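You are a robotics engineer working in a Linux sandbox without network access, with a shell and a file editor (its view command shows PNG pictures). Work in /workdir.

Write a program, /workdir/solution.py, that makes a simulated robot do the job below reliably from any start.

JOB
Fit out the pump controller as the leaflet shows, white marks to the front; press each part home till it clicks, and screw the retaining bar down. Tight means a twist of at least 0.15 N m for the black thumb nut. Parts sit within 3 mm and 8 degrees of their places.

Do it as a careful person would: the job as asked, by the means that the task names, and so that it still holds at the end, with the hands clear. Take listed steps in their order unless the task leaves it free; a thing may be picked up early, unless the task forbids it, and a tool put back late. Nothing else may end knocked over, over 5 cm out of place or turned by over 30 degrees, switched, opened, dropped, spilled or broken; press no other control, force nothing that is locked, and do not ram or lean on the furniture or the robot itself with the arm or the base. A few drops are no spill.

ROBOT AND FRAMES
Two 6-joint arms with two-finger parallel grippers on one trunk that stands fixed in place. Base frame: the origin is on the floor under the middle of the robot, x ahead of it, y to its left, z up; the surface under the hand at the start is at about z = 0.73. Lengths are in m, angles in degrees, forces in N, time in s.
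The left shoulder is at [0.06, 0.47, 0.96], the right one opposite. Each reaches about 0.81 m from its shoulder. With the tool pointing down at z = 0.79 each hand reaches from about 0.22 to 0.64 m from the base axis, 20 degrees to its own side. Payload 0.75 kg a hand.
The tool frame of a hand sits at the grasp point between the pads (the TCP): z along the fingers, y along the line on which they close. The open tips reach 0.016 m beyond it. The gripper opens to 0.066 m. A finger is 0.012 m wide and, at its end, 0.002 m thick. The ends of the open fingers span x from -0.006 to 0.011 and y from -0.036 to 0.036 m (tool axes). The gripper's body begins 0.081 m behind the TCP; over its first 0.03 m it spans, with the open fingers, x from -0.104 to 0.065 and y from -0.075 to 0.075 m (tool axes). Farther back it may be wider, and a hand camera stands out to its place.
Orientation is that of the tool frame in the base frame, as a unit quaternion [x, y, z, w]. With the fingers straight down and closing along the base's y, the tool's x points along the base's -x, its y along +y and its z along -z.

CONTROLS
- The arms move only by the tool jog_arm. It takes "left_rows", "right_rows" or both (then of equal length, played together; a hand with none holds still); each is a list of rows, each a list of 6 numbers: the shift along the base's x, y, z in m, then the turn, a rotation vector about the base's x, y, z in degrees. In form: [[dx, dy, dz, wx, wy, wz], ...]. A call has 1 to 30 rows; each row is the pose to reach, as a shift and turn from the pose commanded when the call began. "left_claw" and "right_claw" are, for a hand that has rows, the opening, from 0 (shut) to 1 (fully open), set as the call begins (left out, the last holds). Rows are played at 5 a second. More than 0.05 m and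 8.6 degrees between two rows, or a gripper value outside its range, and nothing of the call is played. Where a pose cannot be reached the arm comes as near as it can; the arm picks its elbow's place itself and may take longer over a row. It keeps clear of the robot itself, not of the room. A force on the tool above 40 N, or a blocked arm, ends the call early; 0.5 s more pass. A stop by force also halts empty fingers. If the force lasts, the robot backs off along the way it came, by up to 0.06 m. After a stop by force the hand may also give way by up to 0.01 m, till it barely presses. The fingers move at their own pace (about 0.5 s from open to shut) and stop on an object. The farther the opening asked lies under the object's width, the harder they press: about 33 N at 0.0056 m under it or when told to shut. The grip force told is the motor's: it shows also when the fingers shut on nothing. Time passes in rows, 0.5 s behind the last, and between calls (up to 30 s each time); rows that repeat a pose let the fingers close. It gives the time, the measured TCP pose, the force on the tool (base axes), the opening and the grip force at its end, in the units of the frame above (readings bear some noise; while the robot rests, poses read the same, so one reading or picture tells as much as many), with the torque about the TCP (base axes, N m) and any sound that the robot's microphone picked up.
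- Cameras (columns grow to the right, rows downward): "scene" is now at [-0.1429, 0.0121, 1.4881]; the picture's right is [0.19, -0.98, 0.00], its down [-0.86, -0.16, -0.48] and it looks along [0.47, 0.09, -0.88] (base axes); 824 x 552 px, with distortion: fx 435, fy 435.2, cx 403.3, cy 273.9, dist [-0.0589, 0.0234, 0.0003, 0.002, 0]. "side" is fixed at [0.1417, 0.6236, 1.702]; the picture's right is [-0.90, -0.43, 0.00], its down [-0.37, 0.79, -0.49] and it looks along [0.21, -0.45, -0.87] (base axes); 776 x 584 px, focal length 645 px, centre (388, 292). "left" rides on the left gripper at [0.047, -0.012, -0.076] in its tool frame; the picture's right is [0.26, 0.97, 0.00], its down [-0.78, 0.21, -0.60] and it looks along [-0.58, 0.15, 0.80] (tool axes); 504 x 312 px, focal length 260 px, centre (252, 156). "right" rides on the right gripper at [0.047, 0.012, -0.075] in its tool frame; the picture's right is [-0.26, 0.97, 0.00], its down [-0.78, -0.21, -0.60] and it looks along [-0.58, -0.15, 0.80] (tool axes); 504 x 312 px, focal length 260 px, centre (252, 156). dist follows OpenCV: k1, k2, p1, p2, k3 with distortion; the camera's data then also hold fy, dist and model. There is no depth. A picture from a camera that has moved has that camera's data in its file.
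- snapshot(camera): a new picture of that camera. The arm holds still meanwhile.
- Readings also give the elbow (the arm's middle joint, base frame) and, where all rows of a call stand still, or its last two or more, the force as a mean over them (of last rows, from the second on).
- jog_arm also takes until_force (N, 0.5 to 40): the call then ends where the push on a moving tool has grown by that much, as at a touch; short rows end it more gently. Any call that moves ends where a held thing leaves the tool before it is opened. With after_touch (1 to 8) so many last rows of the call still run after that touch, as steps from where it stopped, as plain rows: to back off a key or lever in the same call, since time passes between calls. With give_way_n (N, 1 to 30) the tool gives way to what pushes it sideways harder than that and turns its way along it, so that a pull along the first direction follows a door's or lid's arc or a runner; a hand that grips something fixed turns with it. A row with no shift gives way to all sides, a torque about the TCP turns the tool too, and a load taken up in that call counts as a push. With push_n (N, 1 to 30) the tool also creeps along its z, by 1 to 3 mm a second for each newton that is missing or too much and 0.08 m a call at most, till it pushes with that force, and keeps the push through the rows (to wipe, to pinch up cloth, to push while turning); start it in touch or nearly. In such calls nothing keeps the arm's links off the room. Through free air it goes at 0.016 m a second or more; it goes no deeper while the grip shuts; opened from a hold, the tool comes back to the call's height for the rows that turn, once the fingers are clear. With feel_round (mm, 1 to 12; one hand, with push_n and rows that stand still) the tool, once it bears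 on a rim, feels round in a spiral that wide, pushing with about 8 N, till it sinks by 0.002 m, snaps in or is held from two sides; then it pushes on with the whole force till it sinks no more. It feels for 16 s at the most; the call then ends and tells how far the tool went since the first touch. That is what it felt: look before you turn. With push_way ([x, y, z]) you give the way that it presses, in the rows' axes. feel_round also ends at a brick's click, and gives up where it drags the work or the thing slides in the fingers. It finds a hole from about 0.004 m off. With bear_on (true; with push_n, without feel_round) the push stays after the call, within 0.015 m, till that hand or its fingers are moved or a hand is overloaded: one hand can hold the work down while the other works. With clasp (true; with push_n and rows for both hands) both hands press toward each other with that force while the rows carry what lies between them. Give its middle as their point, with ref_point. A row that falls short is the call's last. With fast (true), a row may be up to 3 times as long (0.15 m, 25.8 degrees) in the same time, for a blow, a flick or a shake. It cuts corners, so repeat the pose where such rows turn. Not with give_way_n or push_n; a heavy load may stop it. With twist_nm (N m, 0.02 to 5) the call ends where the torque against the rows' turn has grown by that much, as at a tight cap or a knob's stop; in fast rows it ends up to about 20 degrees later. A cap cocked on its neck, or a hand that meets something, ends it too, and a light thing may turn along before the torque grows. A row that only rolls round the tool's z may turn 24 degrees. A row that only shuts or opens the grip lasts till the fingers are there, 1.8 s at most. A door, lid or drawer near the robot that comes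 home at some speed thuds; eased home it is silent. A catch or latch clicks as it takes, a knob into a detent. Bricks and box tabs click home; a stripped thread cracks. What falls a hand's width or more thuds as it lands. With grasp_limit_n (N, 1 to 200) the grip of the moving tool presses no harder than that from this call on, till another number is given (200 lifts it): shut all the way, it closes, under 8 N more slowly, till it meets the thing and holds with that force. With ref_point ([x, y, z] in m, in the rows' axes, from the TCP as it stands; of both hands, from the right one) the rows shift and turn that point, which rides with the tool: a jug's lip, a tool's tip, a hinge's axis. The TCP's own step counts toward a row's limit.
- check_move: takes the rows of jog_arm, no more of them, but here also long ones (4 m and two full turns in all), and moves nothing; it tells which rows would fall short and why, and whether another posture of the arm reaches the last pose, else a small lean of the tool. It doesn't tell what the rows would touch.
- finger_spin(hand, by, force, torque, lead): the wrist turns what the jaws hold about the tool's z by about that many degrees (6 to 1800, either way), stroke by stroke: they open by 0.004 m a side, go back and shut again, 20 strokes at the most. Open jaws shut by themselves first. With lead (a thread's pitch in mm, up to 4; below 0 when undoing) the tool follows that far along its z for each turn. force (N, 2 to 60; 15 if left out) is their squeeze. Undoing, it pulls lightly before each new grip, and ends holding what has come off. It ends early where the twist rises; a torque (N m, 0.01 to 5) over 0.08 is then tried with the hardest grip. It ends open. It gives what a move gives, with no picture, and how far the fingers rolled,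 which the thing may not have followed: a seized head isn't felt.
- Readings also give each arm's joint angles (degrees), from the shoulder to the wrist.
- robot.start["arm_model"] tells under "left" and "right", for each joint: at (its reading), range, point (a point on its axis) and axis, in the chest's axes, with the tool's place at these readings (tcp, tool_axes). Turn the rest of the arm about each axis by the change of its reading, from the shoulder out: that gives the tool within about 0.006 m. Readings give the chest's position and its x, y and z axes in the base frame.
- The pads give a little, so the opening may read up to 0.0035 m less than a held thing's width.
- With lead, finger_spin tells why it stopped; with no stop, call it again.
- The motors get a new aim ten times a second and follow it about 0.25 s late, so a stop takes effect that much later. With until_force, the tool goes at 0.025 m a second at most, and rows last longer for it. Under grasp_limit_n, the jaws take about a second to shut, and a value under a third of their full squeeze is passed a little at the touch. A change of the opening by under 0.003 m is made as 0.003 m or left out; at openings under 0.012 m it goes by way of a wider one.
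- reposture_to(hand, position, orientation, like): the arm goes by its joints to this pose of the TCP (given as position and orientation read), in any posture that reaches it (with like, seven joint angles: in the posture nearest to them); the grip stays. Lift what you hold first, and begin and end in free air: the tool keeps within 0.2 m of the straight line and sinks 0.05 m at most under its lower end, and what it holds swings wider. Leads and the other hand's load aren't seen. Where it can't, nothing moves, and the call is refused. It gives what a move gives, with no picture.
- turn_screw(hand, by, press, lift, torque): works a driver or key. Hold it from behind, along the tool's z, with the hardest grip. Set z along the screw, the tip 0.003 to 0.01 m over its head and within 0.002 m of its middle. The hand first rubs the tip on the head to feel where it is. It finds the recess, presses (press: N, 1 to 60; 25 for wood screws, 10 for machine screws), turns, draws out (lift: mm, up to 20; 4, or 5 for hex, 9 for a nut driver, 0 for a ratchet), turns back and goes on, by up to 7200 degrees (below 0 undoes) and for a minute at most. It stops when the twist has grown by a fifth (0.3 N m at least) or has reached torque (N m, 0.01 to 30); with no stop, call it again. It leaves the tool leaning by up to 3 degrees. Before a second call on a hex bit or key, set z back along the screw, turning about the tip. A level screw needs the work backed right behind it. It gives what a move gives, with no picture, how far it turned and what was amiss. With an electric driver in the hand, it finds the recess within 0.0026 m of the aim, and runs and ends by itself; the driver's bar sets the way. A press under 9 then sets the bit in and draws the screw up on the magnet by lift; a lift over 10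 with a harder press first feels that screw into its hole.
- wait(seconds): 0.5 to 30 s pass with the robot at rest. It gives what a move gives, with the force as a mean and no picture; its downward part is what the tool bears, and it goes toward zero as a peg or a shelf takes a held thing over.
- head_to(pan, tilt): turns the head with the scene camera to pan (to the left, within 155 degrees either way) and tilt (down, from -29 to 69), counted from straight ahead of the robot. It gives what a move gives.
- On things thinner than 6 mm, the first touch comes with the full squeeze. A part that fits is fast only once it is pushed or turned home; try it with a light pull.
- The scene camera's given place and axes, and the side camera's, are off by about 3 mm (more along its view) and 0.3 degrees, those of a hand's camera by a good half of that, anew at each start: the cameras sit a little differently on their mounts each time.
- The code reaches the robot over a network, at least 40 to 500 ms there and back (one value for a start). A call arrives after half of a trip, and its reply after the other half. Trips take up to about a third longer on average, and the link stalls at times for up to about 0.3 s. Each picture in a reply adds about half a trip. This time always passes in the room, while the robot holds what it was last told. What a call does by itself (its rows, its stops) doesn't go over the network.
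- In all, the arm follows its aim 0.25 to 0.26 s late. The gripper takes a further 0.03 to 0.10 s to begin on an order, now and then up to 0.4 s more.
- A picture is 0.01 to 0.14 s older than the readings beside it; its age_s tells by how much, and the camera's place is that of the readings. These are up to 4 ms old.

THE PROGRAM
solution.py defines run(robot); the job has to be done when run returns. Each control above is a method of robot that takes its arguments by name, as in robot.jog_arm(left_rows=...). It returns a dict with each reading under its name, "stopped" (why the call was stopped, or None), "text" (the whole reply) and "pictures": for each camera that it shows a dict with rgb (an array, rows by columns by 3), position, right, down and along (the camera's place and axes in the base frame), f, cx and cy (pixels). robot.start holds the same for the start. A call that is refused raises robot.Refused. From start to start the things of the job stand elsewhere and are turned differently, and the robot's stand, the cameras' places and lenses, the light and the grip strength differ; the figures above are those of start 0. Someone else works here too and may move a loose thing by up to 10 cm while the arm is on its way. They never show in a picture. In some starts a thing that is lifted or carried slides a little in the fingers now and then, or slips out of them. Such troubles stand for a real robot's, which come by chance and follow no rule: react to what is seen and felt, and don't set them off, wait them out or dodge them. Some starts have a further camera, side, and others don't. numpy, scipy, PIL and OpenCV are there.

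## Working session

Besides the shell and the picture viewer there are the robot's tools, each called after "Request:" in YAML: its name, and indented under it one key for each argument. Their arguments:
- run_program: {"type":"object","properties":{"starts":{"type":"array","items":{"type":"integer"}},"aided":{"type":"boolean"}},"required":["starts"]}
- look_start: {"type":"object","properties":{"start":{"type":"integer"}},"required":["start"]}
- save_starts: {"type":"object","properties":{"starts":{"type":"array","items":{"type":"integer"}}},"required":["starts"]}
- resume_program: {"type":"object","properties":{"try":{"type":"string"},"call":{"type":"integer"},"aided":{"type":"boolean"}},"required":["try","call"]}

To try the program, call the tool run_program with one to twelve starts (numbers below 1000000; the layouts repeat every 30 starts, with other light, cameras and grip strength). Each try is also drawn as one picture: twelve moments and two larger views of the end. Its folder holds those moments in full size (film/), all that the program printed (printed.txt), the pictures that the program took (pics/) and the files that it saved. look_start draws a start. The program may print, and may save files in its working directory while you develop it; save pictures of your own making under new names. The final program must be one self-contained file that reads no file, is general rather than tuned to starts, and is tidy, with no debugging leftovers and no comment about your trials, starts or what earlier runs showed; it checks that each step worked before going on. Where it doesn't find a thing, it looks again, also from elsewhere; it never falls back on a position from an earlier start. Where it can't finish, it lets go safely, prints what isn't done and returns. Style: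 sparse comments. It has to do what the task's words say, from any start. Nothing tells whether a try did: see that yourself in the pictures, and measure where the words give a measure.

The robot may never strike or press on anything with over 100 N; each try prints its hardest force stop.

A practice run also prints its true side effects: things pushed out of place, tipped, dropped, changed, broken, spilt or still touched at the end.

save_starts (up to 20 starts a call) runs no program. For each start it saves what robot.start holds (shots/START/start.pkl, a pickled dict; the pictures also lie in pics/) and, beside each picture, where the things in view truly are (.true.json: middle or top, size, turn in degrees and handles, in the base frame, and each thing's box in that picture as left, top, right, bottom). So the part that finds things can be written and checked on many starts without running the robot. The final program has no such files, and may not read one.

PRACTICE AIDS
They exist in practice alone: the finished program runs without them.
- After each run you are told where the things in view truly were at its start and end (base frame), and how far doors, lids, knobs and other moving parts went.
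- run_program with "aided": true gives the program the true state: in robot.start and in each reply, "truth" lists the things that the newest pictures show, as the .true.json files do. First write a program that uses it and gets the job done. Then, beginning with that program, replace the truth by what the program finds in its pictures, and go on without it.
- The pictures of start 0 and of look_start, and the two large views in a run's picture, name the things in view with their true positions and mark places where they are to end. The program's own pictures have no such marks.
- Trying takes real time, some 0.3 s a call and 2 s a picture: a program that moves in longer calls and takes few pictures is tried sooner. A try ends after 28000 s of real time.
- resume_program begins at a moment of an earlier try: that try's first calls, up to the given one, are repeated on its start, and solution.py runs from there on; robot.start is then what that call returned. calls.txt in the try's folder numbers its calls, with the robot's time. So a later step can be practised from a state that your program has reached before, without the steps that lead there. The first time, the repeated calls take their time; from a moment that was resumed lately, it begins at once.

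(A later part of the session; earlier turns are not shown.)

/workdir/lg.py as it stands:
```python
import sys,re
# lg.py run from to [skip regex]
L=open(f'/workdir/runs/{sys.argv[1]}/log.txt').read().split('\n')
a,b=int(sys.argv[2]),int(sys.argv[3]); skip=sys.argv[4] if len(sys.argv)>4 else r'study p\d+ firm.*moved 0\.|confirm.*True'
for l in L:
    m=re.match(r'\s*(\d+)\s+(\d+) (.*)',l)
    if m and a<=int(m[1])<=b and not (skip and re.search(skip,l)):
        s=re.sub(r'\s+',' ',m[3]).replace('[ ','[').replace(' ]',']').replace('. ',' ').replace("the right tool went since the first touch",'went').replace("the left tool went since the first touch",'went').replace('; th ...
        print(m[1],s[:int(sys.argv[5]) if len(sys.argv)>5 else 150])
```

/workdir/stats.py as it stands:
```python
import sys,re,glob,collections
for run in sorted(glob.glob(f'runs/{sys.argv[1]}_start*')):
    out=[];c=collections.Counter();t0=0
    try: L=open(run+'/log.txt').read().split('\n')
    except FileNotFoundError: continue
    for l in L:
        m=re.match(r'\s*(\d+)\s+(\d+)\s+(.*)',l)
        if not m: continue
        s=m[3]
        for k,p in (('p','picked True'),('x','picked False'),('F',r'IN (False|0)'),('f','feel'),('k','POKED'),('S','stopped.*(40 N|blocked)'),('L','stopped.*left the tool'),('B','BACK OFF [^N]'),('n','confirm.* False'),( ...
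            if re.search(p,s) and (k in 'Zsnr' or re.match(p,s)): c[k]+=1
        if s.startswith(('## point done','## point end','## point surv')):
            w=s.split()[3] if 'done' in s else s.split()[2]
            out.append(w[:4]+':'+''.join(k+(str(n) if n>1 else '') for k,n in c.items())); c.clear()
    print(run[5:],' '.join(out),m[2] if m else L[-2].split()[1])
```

Request:
run_program:
  starts: [62,64,65,67,68,72,73,74,75,76,77,78]

```text
start 62: the program ran to its end; ended at 1629 s after 759 calls; force stops 0; side effects: none; picture: runs/050_start62/film.png
truly, at the start (base frame, m): retaining bar middle [0.287, 0.41, 0.756], turned -90.0 degrees; red plug-in card middle [0.417, 0.364, 0.793], turned -90.0 degrees; yellow plug-in card middle [0.417, 0.499, 0.793], turned -90.0 degrees; blue plug-in card middle [0.417, 0.411, 0.793], turned 90.0 degrees; black plug-in card middle [0.417, 0.319, 0.793], turned -90.0 degrees; orange plug-in card middle [0.417, 0.454, 0.793], turned -90.0 degrees; supply module middle [0.275, -0.327, 0.76], turned -72.0 degrees; amber relay middle [0.389, -0.24, 0.75], turned -70.0 degrees; amber relay middle [0.402, -0.142, 0.75], turned 169.0 degrees; green terminal plug middle [0.313, -0.158, 0.748], turned -136.0 degrees; grey terminal plug middle [0.243, -0.239, 0.748], turned 104.0 degrees; black thumb nut middle [0.253, -0.102, 0.747], turned 125.0 degrees; black thumb nut middle [0.316, -0.245, 0.747], turned -143.0 degrees; controller frame middle [0.392, 0.1, 0.807], turned -90.0 degrees; controller kit board middle [0.362, 0.1, 0.745], turned -90.0 degrees
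truly, at the end (base frame, m): retaining bar middle [0.429, 0.166, 0.859], turned 90.0 degrees; red plug-in card middle [0.391, 0.229, 0.819], turned -90.0 degrees; yellow plug-in card middle [0.391, 0.197, 0.819], turned -90.0 degrees; blue plug-in card middle [0.391, 0.165, 0.819], turned -90.0 degrees; black plug-in card middle [0.391, 0.133, 0.819], turned -90.0 degrees; orange plug-in card middle [0.391, 0.101, 0.819], turned -90.0 degrees; supply module middle [0.419, 0.021, 0.798], turned -90.0 degrees; amber relay middle [0.443, -0.041, 0.787], turned -90.0 degrees; amber relay middle [0.391, -0.042, 0.788], turned -90.0 degrees; green terminal plug middle [0.336, 0.026, 0.779], turned -90.0 degrees; grey terminal plug middle [0.336, -0.034, 0.779], turned -90.0 degrees; black thumb nut middle [0.429, 0.073, 0.87], turned 112.0 degrees; black thumb nut middle [0.429, 0.257, 0.87], turned -173.0 degrees
759 calls 3331 s
not done []

start 64: the program ran to its end; ended at 1665 s after 824 calls; force stops 0; side effects: none; picture: runs/050_start64/film.png
truly, at the start (base frame, m): retaining bar middle [0.287, 0.41, 0.756], turned -90.0 degrees; red plug-in card middle [0.417, 0.364, 0.793], turned -90.0 degrees; yellow plug-in card middle [0.417, 0.499, 0.793], turned -90.0 degrees; blue plug-in card middle [0.417, 0.411, 0.793], turned 90.0 degrees; black plug-in card middle [0.417, 0.319, 0.793], turned -90.0 degrees; orange plug-in card middle [0.417, 0.454, 0.793], turned -90.0 degrees; supply module middle [0.371, -0.351, 0.758], turned -90.0 degrees; amber relay middle [0.456, -0.175, 0.75], turned -105.0 degrees; amber relay middle [0.382, -0.266, 0.75], turned -112.0 degrees; green terminal plug middle [0.277, -0.076, 0.748],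 turned -146.0 degrees; grey terminal plug middle [0.402, -0.131, 0.748], turned 123.0 degrees; black thumb nut middle [0.314, -0.178, 0.747], turned 71.0 degrees; black thumb nut middle [0.254, -0.224, 0.747], turned -110.0 degrees; controller frame middle [0.392, 0.1, 0.807], turned -90.0 degrees; controller kit board middle [0.362, 0.1, 0.745], turned -90.0 degrees; controller leaflet middle [0.707, 0.328, 0.863], turned -90.0 degrees
truly, at the end (base frame, m): retaining bar middle [0.429, 0.165, 0.859], turned -90.0 degrees; red plug-in card middle [0.391, 0.229, 0.819], turned -90.0 degrees; yellow plug-in card middle [0.391, 0.196, 0.819], turned -90.0 degrees; blue plug-in card middle [0.391, 0.165, 0.819], turned -90.0 degrees; black plug-in card middle [0.392, 0.132, 0.819], turned -90.0 degrees; orange plug-in card middle [0.392, 0.1, 0.819], turned -90.0 degrees; supply module middle [0.42, 0.021, 0.798], turned -90.0 degrees; amber relay middle [0.393, -0.041, 0.788], turned -90.0 degrees; amber relay middle [0.445, -0.041, 0.787], turned -90.0 degrees; green terminal plug middle [0.337, 0.025, 0.779], turned -89.0 degrees; grey terminal plug middle [0.338, -0.035, 0.779], turned -90.0 degrees; black thumb nut middle [0.43, 0.073, 0.87], turned 31.0 degrees; black thumb nut middle [0.429, 0.257, 0.87], turned -116.0 degrees
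824 calls 3304 s
not done []

start 65: the program ran to its end; ended at 1702 s after 822 calls; force stops 0; side effects: none; picture: runs/050_start65/film.png
truly, at the start (base frame, m): retaining bar middle [0.287, 0.41, 0.756], turned -90.0 degrees; red plug-in card middle [0.417, 0.364, 0.793], turned -90.0 degrees; yellow plug-in card middle [0.417, 0.499, 0.793], turned -90.0 degrees; blue plug-in card middle [0.417, 0.411, 0.793], turned 90.0 degrees; black plug-in card middle [0.417, 0.319, 0.793], turned -90.0 degrees; orange plug-in card middle [0.417, 0.454, 0.793], turned -90.0 degrees; supply module middle [0.499, -0.3, 0.76], turned 29.0 degrees; amber relay middle [0.29, -0.132, 0.75], turned -145.0 degrees; amber relay middle [0.428, -0.232, 0.75], turned 34.0 degrees; green terminal plug middle [0.283, 0.049, 0.748], turned 54.0 degrees; grey terminal plug middle [0.336, -0.105, 0.748], turned 84.0 degrees; black thumb nut middle [0.276, -0.086, 0.747], turned -177.0 degrees; black thumb nut middle [0.334, -0.157, 0.747], turned -138.0 degrees; controller frame middle [0.392, 0.1, 0.807], turned -90.0 degrees; controller kit board middle [0.362, 0.1, 0.745], turned -90.0 degrees; controller leaflet middle [0.707, 0.328, 0.863], turned -90.0 degrees
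truly, at the end (base frame, m): retaining bar middle [0.434, 0.164, 0.859], turned 89.0 degrees; red plug-in card middle [0.396, 0.228, 0.819], turned -91.0 degrees; yellow plug-in card middle [0.396, 0.196, 0.819], turned -91.0 degrees; blue plug-in card middle [0.395, 0.164, 0.819], turned -91.0 degrees; black plug-in card middle [0.395, 0.132, 0.819], turned -91.0 degrees; orange plug-in card middle [0.394, 0.1, 0.819], turned -91.0 degrees; supply module middle [0.421, 0.02, 0.797], turned -91.0 degrees; amber relay middle [0.444, -0.042, 0.788], turned -91.0 degrees; amber relay middle [0.392, -0.042, 0.788], turned -91.0 degrees; green terminal plug middle [0.338, 0.026, 0.779], turned -91.0 degrees; grey terminal plug middle [0.337, -0.034, 0.78], turned -91.0 degrees; black thumb nut middle [0.432, 0.072, 0.87], turned -11.0 degrees; black thumb nut middle [0.435, 0.256, 0.87], turned -173.0 degrees
822 calls 3445 s
not done []

start 67: the program ran to its end; ended at 1781 s after 880 calls; force stops 1, the hardest at 43 N; side effects: none; picture: runs/050_start67/film.png
truly, at the start (base frame, m): retaining bar middle [0.287, 0.41, 0.756], turned -90.0 degrees; red plug-in card middle [0.417, 0.364, 0.793], turned -90.0 degrees; yellow plug-in card middle [0.417, 0.499, 0.793], turned -90.0 degrees; blue plug-in card middle [0.417, 0.411, 0.793], turned 90.0 degrees; black plug-in card middle [0.417, 0.319, 0.793], turned -90.0 degrees; orange plug-in card middle [0.417, 0.454, 0.793], turned -90.0 degrees; supply module middle [0.472, -0.319, 0.772], turned 88.0 degrees; amber relay middle [0.345, -0.197, 0.75], turned 95.0 degrees; amber relay middle [0.243, -0.23, 0.75], turned -21.0 degrees; green terminal plug middle [0.268, -0.146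, 0.748], turned 146.0 degrees; grey terminal plug middle [0.281, -0.038, 0.748], turned 65.0 degrees; black thumb nut middle [0.328, -0.149, 0.747], turned 16.0 degrees; black thumb nut middle [0.397, -0.134, 0.747], turned 8.0 degrees; controller frame middle [0.392, 0.1, 0.807], turned -90.0 degrees; controller kit board middle [0.362, 0.1, 0.745], turned -90.0 degrees; controller leaflet middle [0.707, 0.328, 0.863], turned -90.0 degrees
truly, at the end (base frame, m): retaining bar middle [0.428, 0.163, 0.859], turned 90.0 degrees; red plug-in card middle [0.39, 0.226, 0.819], turned -90.0 degrees; yellow plug-in card middle [0.39, 0.194, 0.819], turned -90.0 degrees; blue plug-in card middle [0.39, 0.162, 0.819], turned -90.0 degrees; black plug-in card middle [0.39, 0.13, 0.819], turned -90.0 degrees; orange plug-in card middle [0.39, 0.098, 0.819], turned -90.0 degrees; supply module middle [0.418, 0.018, 0.798], turned -90.0 degrees; amber relay middle [0.39, -0.044, 0.788], turned -90.0 degrees; amber relay middle [0.442, -0.045, 0.788], turned -90.0 degrees; green terminal plug middle [0.335, 0.023, 0.779], turned -90.0 degrees; grey terminal plug middle [0.335, -0.037, 0.779], turned -90.0 degrees; black thumb nut middle [0.428, 0.07, 0.87], turned -35.0 degrees; black thumb nut middle [0.429, 0.254, 0.87], turned 1.0 degrees
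880 calls 3590 s
not done []

start 68: the program ran to its end; ended at 1477 s after 714 calls; force stops 0; side effects: none; picture: runs/050_start68/film.png
truly, at the start (base frame, m): retaining bar middle [0.287, 0.46, 0.756], turned -90.0 degrees; red plug-in card middle [0.417, 0.414, 0.793], turned -90.0 degrees; yellow plug-in card middle [0.417, 0.549, 0.793], turned -90.0 degrees; blue plug-in card middle [0.417, 0.461, 0.793], turned 90.0 degrees; black plug-in card middle [0.417, 0.369, 0.793], turned -90.0 degrees; orange plug-in card middle [0.417, 0.504, 0.793], turned -90.0 degrees; supply module middle [0.386, -0.274, 0.76], turned -105.0 degrees; amber relay middle [0.433, -0.119, 0.75], turned -97.0 degrees; amber relay middle [0.321, -0.114, 0.75], turned -46.0 degrees; green terminal plug middle [0.393, -0.116, 0.748], turned -140.0 degrees; grey terminal plug middle [0.445, -0.182, 0.748], turned 165.0 degrees; black thumb nut middle [0.258, -0.096, 0.747], turned -105.0 degrees; black thumb nut middle [0.37, -0.203, 0.747], turned -105.0 degrees; controller frame middle [0.392, 0.15, 0.807], turned -90.0 degrees; controller kit board middle [0.362, 0.15, 0.745], turned -90.0 degrees; controller leaflet middle [0.707, 0.378, 0.863], turned -90.0 degrees
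truly, at the end (base frame, m): retaining bar middle [0.431, 0.215, 0.859], turned -90.0 degrees; red plug-in card middle [0.392, 0.278, 0.819], turned -90.0 degrees; yellow plug-in card middle [0.392, 0.246, 0.819], turned -90.0 degrees; blue plug-in card middle [0.392, 0.214, 0.819], turned -90.0 degrees; black plug-in card middle [0.392, 0.182, 0.819], turned -90.0 degrees; orange plug-in card middle [0.392, 0.15, 0.819], turned -90.0 degrees; supply module middle [0.42, 0.07, 0.798], turned -90.0 degrees; amber relay middle [0.392, 0.008, 0.788], turned -90.0 degrees; amber relay middle [0.444, 0.008, 0.788], turned -90.0 degrees; green terminal plug middle [0.337, 0.075, 0.779], turned -90.0 degrees; grey terminal plug middle [0.337, 0.015, 0.779], turned -90.0 degrees; black thumb nut middle [0.43, 0.122, 0.87], turned -124.0 degrees; black thumb nut middle [0.43, 0.306, 0.87], turned -126.0 degrees; controller frame middle [0.392, 0.15, 0.807], turned -90.0 degrees
714 calls 2955 s
not done []

start 72: the program ran to its end; ended at 1559 s after 696 calls; force stops 0; side effects: none; picture: runs/050_start72/film.png
truly, at the start (base frame, m): retaining bar middle [0.287, 0.36, 0.756], turned -90.0 degrees; red plug-in card middle [0.417, 0.314, 0.793], turned -90.0 degrees; yellow plug-in card middle [0.417, 0.449, 0.793], turned -90.0 degrees; blue plug-in card middle [0.417, 0.361, 0.793], turned 90.0 degrees; black plug-in card middle [0.417, 0.269, 0.793], turned -90.0 degrees; orange plug-in card middle [0.417, 0.404, 0.793], turned -90.0 degrees; supply module middle [0.288, -0.332, 0.76], turned -83.0 degrees; amber relay middle [0.412, -0.19, 0.75], turned -26.0 degrees; amber relay middle [0.376, -0.252, 0.762], turned 104.0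 degrees; green terminal plug middle [0.259, -0.114, 0.748], turned -35.0 degrees; grey terminal plug middle [0.247, -0.072, 0.748], turned -155.0 degrees; black thumb nut middle [0.418, -0.285, 0.747], turned -65.0 degrees; black thumb nut middle [0.256, -0.258, 0.747], turned 153.0 degrees; controller frame middle [0.392, 0.05, 0.807], turned -90.0 degrees; controller kit board middle [0.362, 0.05, 0.745], turned -90.0 degrees; controller leaflet middle [0.707, 0.278, 0.863], turned -90.0 degrees
truly, at the end (base frame, m): retaining bar middle [0.429, 0.115, 0.859], turned 90.0 degrees; red plug-in card middle [0.391, 0.178, 0.819], turned -90.0 degrees; yellow plug-in card middle [0.391, 0.146, 0.819], turned -90.0 degrees; blue plug-in card middle [0.392, 0.114, 0.819], turned -90.0 degrees; black plug-in card middle [0.391, 0.082, 0.819], turned -90.0 degrees; orange plug-in card middle [0.391, 0.05, 0.819], turned -90.0 degrees; supply module middle [0.42, -0.029, 0.798], turned -90.0 degrees; amber relay middle [0.444, -0.092, 0.788], turned -90.0 degrees; amber relay middle [0.392, -0.092, 0.788], turned -90.0 degrees; green terminal plug middle [0.337, -0.025, 0.779], turned -90.0 degrees; grey terminal plug middle [0.337, -0.085, 0.779], turned -90.0 degrees; black thumb nut middle [0.43, 0.023, 0.87], turned -89.0 degrees; black thumb nut middle [0.429, 0.207, 0.87], turned -51.0 degrees
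696 calls 3011 s
not done []

start 73: the program ran to its end; ended at 1625 s after 759 calls; force stops 0; side effects: none; picture: runs/050_start73/film.png
truly, at the start (base frame, m): retaining bar middle [0.287, 0.41, 0.756], turned -90.0 degrees; red plug-in card middle [0.417, 0.364, 0.793], turned -90.0 degrees; yellow plug-in card middle [0.417, 0.499, 0.793], turned -90.0 degrees; blue plug-in card middle [0.417, 0.411, 0.793], turned 90.0 degrees; black plug-in card middle [0.417, 0.319, 0.793], turned -90.0 degrees; orange plug-in card middle [0.417, 0.454, 0.793], turned -90.0 degrees; supply module middle [0.41, -0.366, 0.756], turned -90.0 degrees; amber relay middle [0.453, -0.245, 0.75], turned 71.0 degrees; amber relay middle [0.268, -0.098, 0.75], turned 105.0 degrees; green terminal plug middle [0.251, 0.014, 0.748], turned 15.0 degrees; grey terminal plug middle [0.27, -0.215, 0.748], turned -23.0 degrees; black thumb nut middle [0.337, -0.147, 0.747], turned 81.0 degrees; black thumb nut middle [0.33, -0.219, 0.747], turned 29.0 degrees; controller frame middle [0.392, 0.1, 0.807], turned -90.0 degrees; controller kit board middle [0.362, 0.1, 0.745], turned -90.0 degrees
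truly, at the end (base frame, m): retaining bar middle [0.43, 0.164, 0.859], turned -90.0 degrees; red plug-in card middle [0.391, 0.228, 0.819], turned -90.0 degrees; yellow plug-in card middle [0.391, 0.196, 0.819], turned -90.0 degrees; blue plug-in card middle [0.391, 0.164, 0.819], turned -90.0 degrees; black plug-in card middle [0.392, 0.132, 0.819], turned -90.0 degrees; orange plug-in card middle [0.392, 0.1, 0.819], turned -90.0 degrees; supply module middle [0.42, 0.02, 0.798], turned -90.0 degrees; amber relay middle [0.392, -0.043, 0.788], turned -90.0 degrees; amber relay middle [0.444, -0.042, 0.788], turned -90.0 degrees; green terminal plug middle [0.337, 0.025, 0.78], turned -90.0 degrees; grey terminal plug middle [0.337, -0.035, 0.779], turned -90.0 degrees; black thumb nut middle [0.43, 0.072, 0.87], turned 53.0 degrees; black thumb nut middle [0.43, 0.256, 0.87], turned -7.0 degrees
759 calls 3200 s
not done []

start 74: the program ran to its end; ended at 1499 s after 753 calls; force stops 0; side effects: none; picture: runs/050_start74/film.png
truly, at the start (base frame, m): retaining bar middle [0.287, 0.51, 0.756], turned -90.0 degrees; red plug-in card middle [0.417, 0.464, 0.793], turned -90.0 degrees; yellow plug-in card middle [0.417, 0.599, 0.793], turned -90.0 degrees; blue plug-in card middle [0.417, 0.511, 0.793], turned 90.0 degrees; black plug-in card middle [0.417, 0.419, 0.793], turned -90.0 degrees; orange plug-in card middle [0.417, 0.554, 0.793], turned -90.0 degrees; supply module middle [0.521, -0.164, 0.76], turned 19.0 degrees; amber relay middle [0.243, 0.06, 0.75], turned 96.0 degrees; amber relay middle [0.42, -0.076, 0.75], turned 25.0 degrees; green terminal plug middle [0.271, 0.001, 0.748], turned 29.0 degrees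; grey terminal plug middle [0.298, -0.091, 0.748], turned 40.0 degrees; black thumb nut middle [0.354, -0.06, 0.747], turned 69.0 degrees; black thumb nut middle [0.436, -0.003, 0.747], turned -154.0 degrees; controller frame middle [0.392, 0.2, 0.807], turned -90.0 degrees; controller kit board middle [0.362, 0.2, 0.745], turned -90.0 degrees; controller leaflet middle [0.707, 0.428, 0.863], turned -90.0 degrees
truly, at the end (base frame, m): retaining bar middle [0.429, 0.264, 0.859], turned 90.0 degrees; red plug-in card middle [0.39, 0.328, 0.819], turned -90.0 degrees; yellow plug-in card middle [0.39, 0.296, 0.819], turned -90.0 degrees; blue plug-in card middle [0.391, 0.264, 0.819], turned -90.0 degrees; black plug-in card middle [0.391, 0.232, 0.82], turned -90.0 degrees; orange plug-in card middle [0.391, 0.2, 0.819], turned -90.0 degrees; supply module middle [0.419, 0.12, 0.798], turned -90.0 degrees; amber relay middle [0.443, 0.059, 0.788], turned -91.0 degrees; amber relay middle [0.391, 0.058, 0.788], turned -90.0 degrees; green terminal plug middle [0.336, 0.125, 0.779], turned -90.0 degrees; grey terminal plug middle [0.336, 0.065, 0.779], turned -89.0 degrees; black thumb nut middle [0.429, 0.172, 0.87], turned 45.0 degrees; black thumb nut middle [0.428, 0.356, 0.87], turned -180.0 degrees; controller frame middle [0.391, 0.2, 0.807], turned -90.0 degrees; controller kit board middle [0.362, 0.2, 0.745], turned -90.0 degrees
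753 calls 3096 s
not done []

start 75: the program ran to its end; ended at 1441 s after 707 calls; force stops 0; side effects: none; picture: runs/050_start75/film.png
truly, at the start (base frame, m): retaining bar middle [0.287, 0.46, 0.756], turned -90.0 degrees; red plug-in card middle [0.417, 0.414, 0.793], turned -90.0 degrees; yellow plug-in card middle [0.417, 0.549, 0.793], turned -90.0 degrees; blue plug-in card middle [0.417, 0.461, 0.793], turned 90.0 degrees; black plug-in card middle [0.417, 0.369, 0.793], turned -90.0 degrees; orange plug-in card middle [0.417, 0.504, 0.793], turned -90.0 degrees; supply module middle [0.45, -0.287, 0.76], turned -79.0 degrees; amber relay middle [0.452, -0.085, 0.762], turned -90.0 degrees; amber relay middle [0.371, -0.192, 0.75], turned -104.0 degrees; green terminal plug middle [0.241, -0.043, 0.748], turned 20.0 degrees; grey terminal plug middle [0.329, -0.097, 0.748], turned -103.0 degrees; black thumb nut middle [0.258, -0.126, 0.747], turned -143.0 degrees; black thumb nut middle [0.389, -0.053, 0.747], turned 2.0 degrees; controller frame middle [0.392, 0.15, 0.807], turned -90.0 degrees; controller kit board middle [0.362, 0.15, 0.745], turned -90.0 degrees
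truly, at the end (base frame, m): retaining bar middle [0.431, 0.214, 0.859], turned 90.0 degrees; red plug-in card middle [0.392, 0.278, 0.82], turned -90.0 degrees; yellow plug-in card middle [0.392, 0.246, 0.819], turned -90.0 degrees; blue plug-in card middle [0.392, 0.214, 0.819], turned -90.0 degrees; black plug-in card middle [0.392, 0.182, 0.819], turned -90.0 degrees; orange plug-in card middle [0.392, 0.15, 0.819], turned -90.0 degrees; supply module middle [0.42, 0.07, 0.798], turned -90.0 degrees; amber relay middle [0.392, 0.008, 0.788], turned -90.0 degrees; amber relay middle [0.444, 0.008, 0.788], turned -90.0 degrees; green terminal plug middle [0.337, 0.075, 0.779], turned -89.0 degrees; grey terminal plug middle [0.337, 0.015, 0.779], turned -90.0 degrees; black thumb nut middle [0.43, 0.122, 0.87], turned -159.0 degrees; black thumb nut middle [0.43, 0.306, 0.87], turned -33.0 degrees
707 calls 2870 s
not done []

start 76: the program ran to its end; ended at 380 s after 139 calls; force stops 0; side effects: none; picture: runs/050_start76/film.png
truly, at the start (base frame, m): retaining bar middle [0.287, 0.41, 0.756], turned -90.0 degrees; red plug-in card middle [0.417, 0.364, 0.793], turned -90.0 degrees; yellow plug-in card middle [0.417, 0.499, 0.793], turned -90.0 degrees; blue plug-in card middle [0.417, 0.411, 0.793], turned 90.0 degrees; black plug-in card middle [0.417, 0.319, 0.793], turned -90.0 degrees; orange plug-in card middle [0.417, 0.454, 0.793], turned -90.0 degrees; supply module middle [0.362, -0.36, 0.756], turned -90.0 degrees; amber relay middle [0.399, -0.211, 0.75], turned -150.0 degrees; amber relay middle [0.26, -0.208, 0.75], turned -7.0 degrees; green terminal plug middle [0.339, -0.166, 0.748], turned -155.0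 degrees; grey terminal plug middle [0.326, -0.228, 0.748], turned 100.0 degrees; black thumb nut middle [0.342, -0.122, 0.747], turned -174.0 degrees; black thumb nut middle [0.244, 0.024, 0.747], turned 99.0 degrees; controller frame middle [0.392, 0.1, 0.807], turned -90.0 degrees; controller kit board middle [0.362, 0.1, 0.745], turned -90.0 degrees; controller leaflet middle [0.707, 0.328, 0.863], turned -90.0 degrees
truly, at the end (base frame, m): retaining bar middle [0.287, 0.41, 0.756], turned -90.0 degrees; red plug-in card middle [0.417, 0.363, 0.793], turned -90.0 degrees; yellow plug-in card middle [0.417, 0.498, 0.793], turned -90.0 degrees; blue plug-in card middle [0.417, 0.412, 0.793], turned 90.0 degrees; black plug-in card middle [0.417, 0.318, 0.793], turned -90.0 degrees; orange plug-in card middle [0.417, 0.453, 0.793], turned -90.0 degrees; supply module middle [0.362, -0.36, 0.756], turned -90.0 degrees; amber relay middle [0.399, -0.211, 0.75], turned -150.0 degrees; amber relay middle [0.259, -0.208, 0.75], turned -7.0 degrees; green terminal plug middle [0.337, 0.025, 0.779], turned -90.0 degrees; grey terminal plug middle [0.337, -0.035, 0.779], turned -90.0 degrees; black thumb nut middle [0.342, -0.122, 0.747], turned -174.0 degrees; black thumb nut middle [0.244, 0.024, 0.747], turned 99.0 degrees
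139 calls 858 s
not done ['rear relay']

start 77: the program ran to its end; ended at 1707 s after 746 calls; force stops 0; side effects: none; picture: runs/050_start77/film.png
truly, at the start (base frame, m): retaining bar middle [0.287, 0.46, 0.756], turned -90.0 degrees; red plug-in card middle [0.417, 0.414, 0.793], turned -90.0 degrees; yellow plug-in card middle [0.417, 0.549, 0.793], turned -90.0 degrees; blue plug-in card middle [0.417, 0.461, 0.793], turned 90.0 degrees; black plug-in card middle [0.417, 0.369, 0.793], turned -90.0 degrees; orange plug-in card middle [0.417, 0.504, 0.793], turned -90.0 degrees; supply module middle [0.359, -0.277, 0.76], turned -61.0 degrees; amber relay middle [0.298, -0.097, 0.75], turned 121.0 degrees; amber relay middle [0.254, -0.022, 0.75], turned 104.0 degrees; green terminal plug middle [0.338, -0.206, 0.748], turned -47.0 degrees; grey terminal plug middle [0.324, -0.161, 0.748], turned 24.0 degrees; black thumb nut middle [0.397, -0.168, 0.747], turned 49.0 degrees; black thumb nut middle [0.247, 0.039, 0.747], turned 156.0 degrees; controller frame middle [0.392, 0.15, 0.807], turned -90.0 degrees; controller kit board middle [0.362, 0.15, 0.745], turned -90.0 degrees; controller leaflet middle [0.707, 0.378, 0.863], turned -90.0 degrees
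truly, at the end (base frame, m): retaining bar middle [0.43, 0.214, 0.859], turned 90.0 degrees; red plug-in card middle [0.391, 0.278, 0.819], turned -90.0 degrees; yellow plug-in card middle [0.391, 0.246, 0.819], turned -90.0 degrees; blue plug-in card middle [0.392, 0.214, 0.819], turned -89.0 degrees; black plug-in card middle [0.392, 0.182, 0.819], turned -90.0 degrees; orange plug-in card middle [0.392, 0.15, 0.819], turned -90.0 degrees; supply module middle [0.42, 0.07, 0.798], turned -90.0 degrees; amber relay middle [0.445, 0.008, 0.787], turned -90.0 degrees; amber relay middle [0.393, 0.007, 0.788], turned -90.0 degrees; green terminal plug middle [0.337, 0.075, 0.779], turned -90.0 degrees; grey terminal plug middle [0.338, 0.014, 0.779], turned -90.0 degrees; black thumb nut middle [0.429, 0.306, 0.87], turned 17.0 degrees; black thumb nut middle [0.43, 0.122, 0.87], turned 130.0 degrees; controller frame middle [0.392, 0.15, 0.807], turned -90.0 degrees
746 calls 3397 s
not done []

start 78: the program ran to its end; ended at 1702 s after 871 calls; force stops 0; side effects: none; picture: runs/050_start78/film.png
truly, at the start (base frame, m): retaining bar middle [0.287, 0.41, 0.756], turned -90.0 degrees; red plug-in card middle [0.417, 0.364, 0.793], turned -90.0 degrees; yellow plug-in card middle [0.417, 0.499, 0.793], turned -90.0 degrees; blue plug-in card middle [0.417, 0.411, 0.793], turned 90.0 degrees; black plug-in card middle [0.417, 0.319, 0.793], turned -90.0 degrees; orange plug-in card middle [0.417, 0.454, 0.793], turned -90.0 degrees; supply module middle [0.54, -0.261, 0.758], turned 0.0 degrees; amber relay middle [0.318, -0.13, 0.75], turned 170.0 degrees; amber relay middle [0.375, -0.252, 0.75], turned -43.0 degrees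; green terminal plug middle [0.405, -0.171, 0.748], turned 37.0 degrees; grey terminal plug middle [0.282, 0.023, 0.748], turned 115.0 degrees; black thumb nut middle [0.327, -0.195, 0.747], turned 10.0 degrees; black thumb nut middle [0.252, -0.169, 0.747], turned -151.0 degrees; controller frame middle [0.392, 0.1, 0.807], turned -90.0 degrees; controller kit board middle [0.362, 0.1, 0.745], turned -90.0 degrees
truly, at the end (base frame, m): retaining bar middle [0.418, 0.153, 0.859], turned 83.0 degrees; red plug-in card middle [0.388, 0.22, 0.819], turned -97.0 degrees; yellow plug-in card middle [0.384, 0.188, 0.819], turned -97.0 degrees; blue plug-in card middle [0.38, 0.156, 0.819], turned -97.0 degrees; black plug-in card middle [0.376, 0.125, 0.819], turned -97.0 degrees; orange plug-in card middle [0.372, 0.093, 0.819], turned -97.0 degrees; supply module middle [0.39, 0.01, 0.798], turned -97.0 degrees; amber relay middle [0.354, -0.048, 0.788], turned -97.0 degrees; amber relay middle [0.406, -0.054, 0.788], turned -97.0 degrees; green terminal plug middle [0.308, 0.025, 0.779], turned -97.0 degrees; grey terminal plug middle [0.301, -0.034, 0.779], turned -97.0 degrees; black thumb nut middle [0.429, 0.243, 0.87], turned -23.0 degrees; black thumb nut middle [0.406, 0.061, 0.87], turned 168.0 degrees
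871 calls 3406 s
not done []
```

```bash
cd /workdir && ls && python lg.py 050_start76 100 200 2>&1 | cut -c1-260 | tail -70
```

```text
ba.py
ba2.py
blob.py
build.py
calls.py
crop.py
crops.py
devlib.py
ed.py
explore_lib.py
lg.py
mont.py
old
ortho.py
pics
pv.py
refine.py
runs
shots
solution.py
src
start0
stats.py
t.py
t1.py
t10.py
t11.py
t12.py
t13.py
t14.py
t15.py
t16.py
t17.py
t18.py
t19.py
t2.py
t20.py
t21.py
t22.py
t23.py
t3.py
t4.py
t5.py
t6.py
t7.py
t8.py
t9.py
table.txt
tabulate.py
tplan.py
treg.py
tstroke.py
v
views.py
x
106  lined [-0.2 0.2 11.7 0.2 0 -0.2]
108  bear 8 [1.4 -0.4 6.1 0 -0 -0.1] [-3.6 -4.8 9.8] 
109  feel [1.5 -0.2 3.5 0.4 0 -0.3] [-3.1 -4.3 9.4] ['went: [0.0, -0.0001, -0.0023]']
110  bear 18 [1.5 -0.6 1.4 -0.2 -0 0.2] [1.7 4.3 15.] 
111  bear 18 [1.5 -0.5 -0.2 -0.2 -0 0.1] [5.7 8.3 18.9] ['heard: snap']
111  pushed 1 [1.5 -0.5 -0.2 -0.2 -0 0.1]
112  bear 0 [1.2 0.1 -0.4 -0.1 -0.1 0.2] [0.4 1.9 0.4] 
113  frame 0.54 693 0.06 [-0 -0.4 -0.1] 0.51
113  IN 1 [0.1 -0.3 0.1 -0.2 0.4 0.2]
116 ## point released
117  frame 0.59 1125 0.91 [-0.3 -0.2 -0.] 0.36
117  rise p36 grey plug 0.74 0.72 [0 -0.2 0.7 0.2 0.5 0.]
117 ## point done grey plug
118 BACK OFF no way was found to bring the rear relay to its place
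120  frame 0.60 1194 0.00 [-0.3 -0.7 0.] 0.88
123  frame 0.72 192 0.15 [-0.3 -0.7 0.] 1.74
124 BACK OFF no way was found to bring the rear relay to its place
126  frame 0.60 1194 0.00 [-0.3 -0.7 0.] 0.88
128  frame 0.71 156 0.09 [-0.3 -0.7 0.] 1.74
129 BACK OFF no way was found to bring the rear relay to its place
131  frame 0.61 1203 0.00 [-0.3 -0.7 0.] 0.88
133  frame 0.72 189 0.08 [-0.3 -0.7 0.] 1.74
134 BACK OFF no way was found to bring the rear relay to its place
136  frame 0.61 1206 0.00 [-0.3 -0.7 0.] 0.88
138  frame 0.72 189 0.06 [-0.3 -0.7 0.] 1.74
138 FAILED no way was found to bring the rear relay to its place
139 BACK OFF None
139 ## point end
```

```bash
cd /workdir && wc -l src/* && python stats.py 050 2>&1 | tail -40
```

```text
     1 src/ORDER
   327 src/arm.py
   275 src/base.py
    74 src/fallen.py
   201 src/find.py
   166 src/fit.py
   143 src/kin.py
   101 src/main.py
    96 src/nuts.py
   123 src/parts.py
    55 src/place.py
    91 src/plan.py
   288 src/solids.py
   140 src/work.py
  2081 total
050_start62 surv: gree:p3f grey:p2f rear:p3f fron:p2f supp:sp2 red:p yell:p blue:p blac:p oran:p reta:pf left:p2 righ:pf end: 3331
050_start64 surv: gree:p3f grey:p3f rear:p2f fron:p3f supp:s4p2 red:p yell:p blue:p blac:ps oran:p reta:ps left:p2 righ:p end: 3304
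050_start65 surv: gree:xp3f2 grey:p2f rear:p3f fron:p2f2 supp:p2 red:ps2 yell:p blue:p blac:p oran:p reta:p2f2s4F3SB left:pL righ:pf end: 3445
050_start67 surv: gree:p2sf grey:p2sf2k3 rear:p3f fron:p2f2 supp:p red:p yell:sp blue:ps2 blac:n2p oran:p reta:p left:p2s2 righ:xpf end: 3590
050_start68 surv: gree:p2f grey:p3f rear:p2f fron:p2f supp:p red:p yell:p blue:p blac:p oran:p reta:p left:p2s righ:p end: 2955
050_start72 surv: gree:x2p3f grey:p3f rear:p2f fron:pf supp:spf red:p yell:p blue:p blac:p oran:p reta:p left:p2f righ:p end: 3011
050_start73 surv: gree:p3f grey:p3f rear:p2f2 fron:p3f supp:p red:p yell:p blue:p blac:p oran:p reta:p left:p2f righ:p end: 3200
050_start74 surv: gree:p2fk grey:p2f rear:p2nf2k2 fron:p2f2 supp:p2 red:p yell:p blue:p blac:p oran:p reta:p left:p righ:pf end: 3096
050_start75 surv: gree:p2f grey:p3f rear:p3f fron:pf2 supp:p2f red:p yell:p blue:p blac:p oran:p reta:p left:p righ:p end: 2870
050_start76 surv: gree:p2f grey:p2f end:B4 858
050_start77 surv: gree:p3sf6F2 grey:p2f rear:p2f2 fron:p2f supp:p red:p yell:p blue:s3pF blac:ps oran:p reta:p left:p2 righ:p end: 3397
050_start78 surv: gree:p2f grey:p3f2 rear:p2f2 fron:p5s3f4Lk2x2 supp:p2s red:p yell:p blue:Lps blac:psF oran:p reta:p left:p2sf righ:p end: 3406
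```

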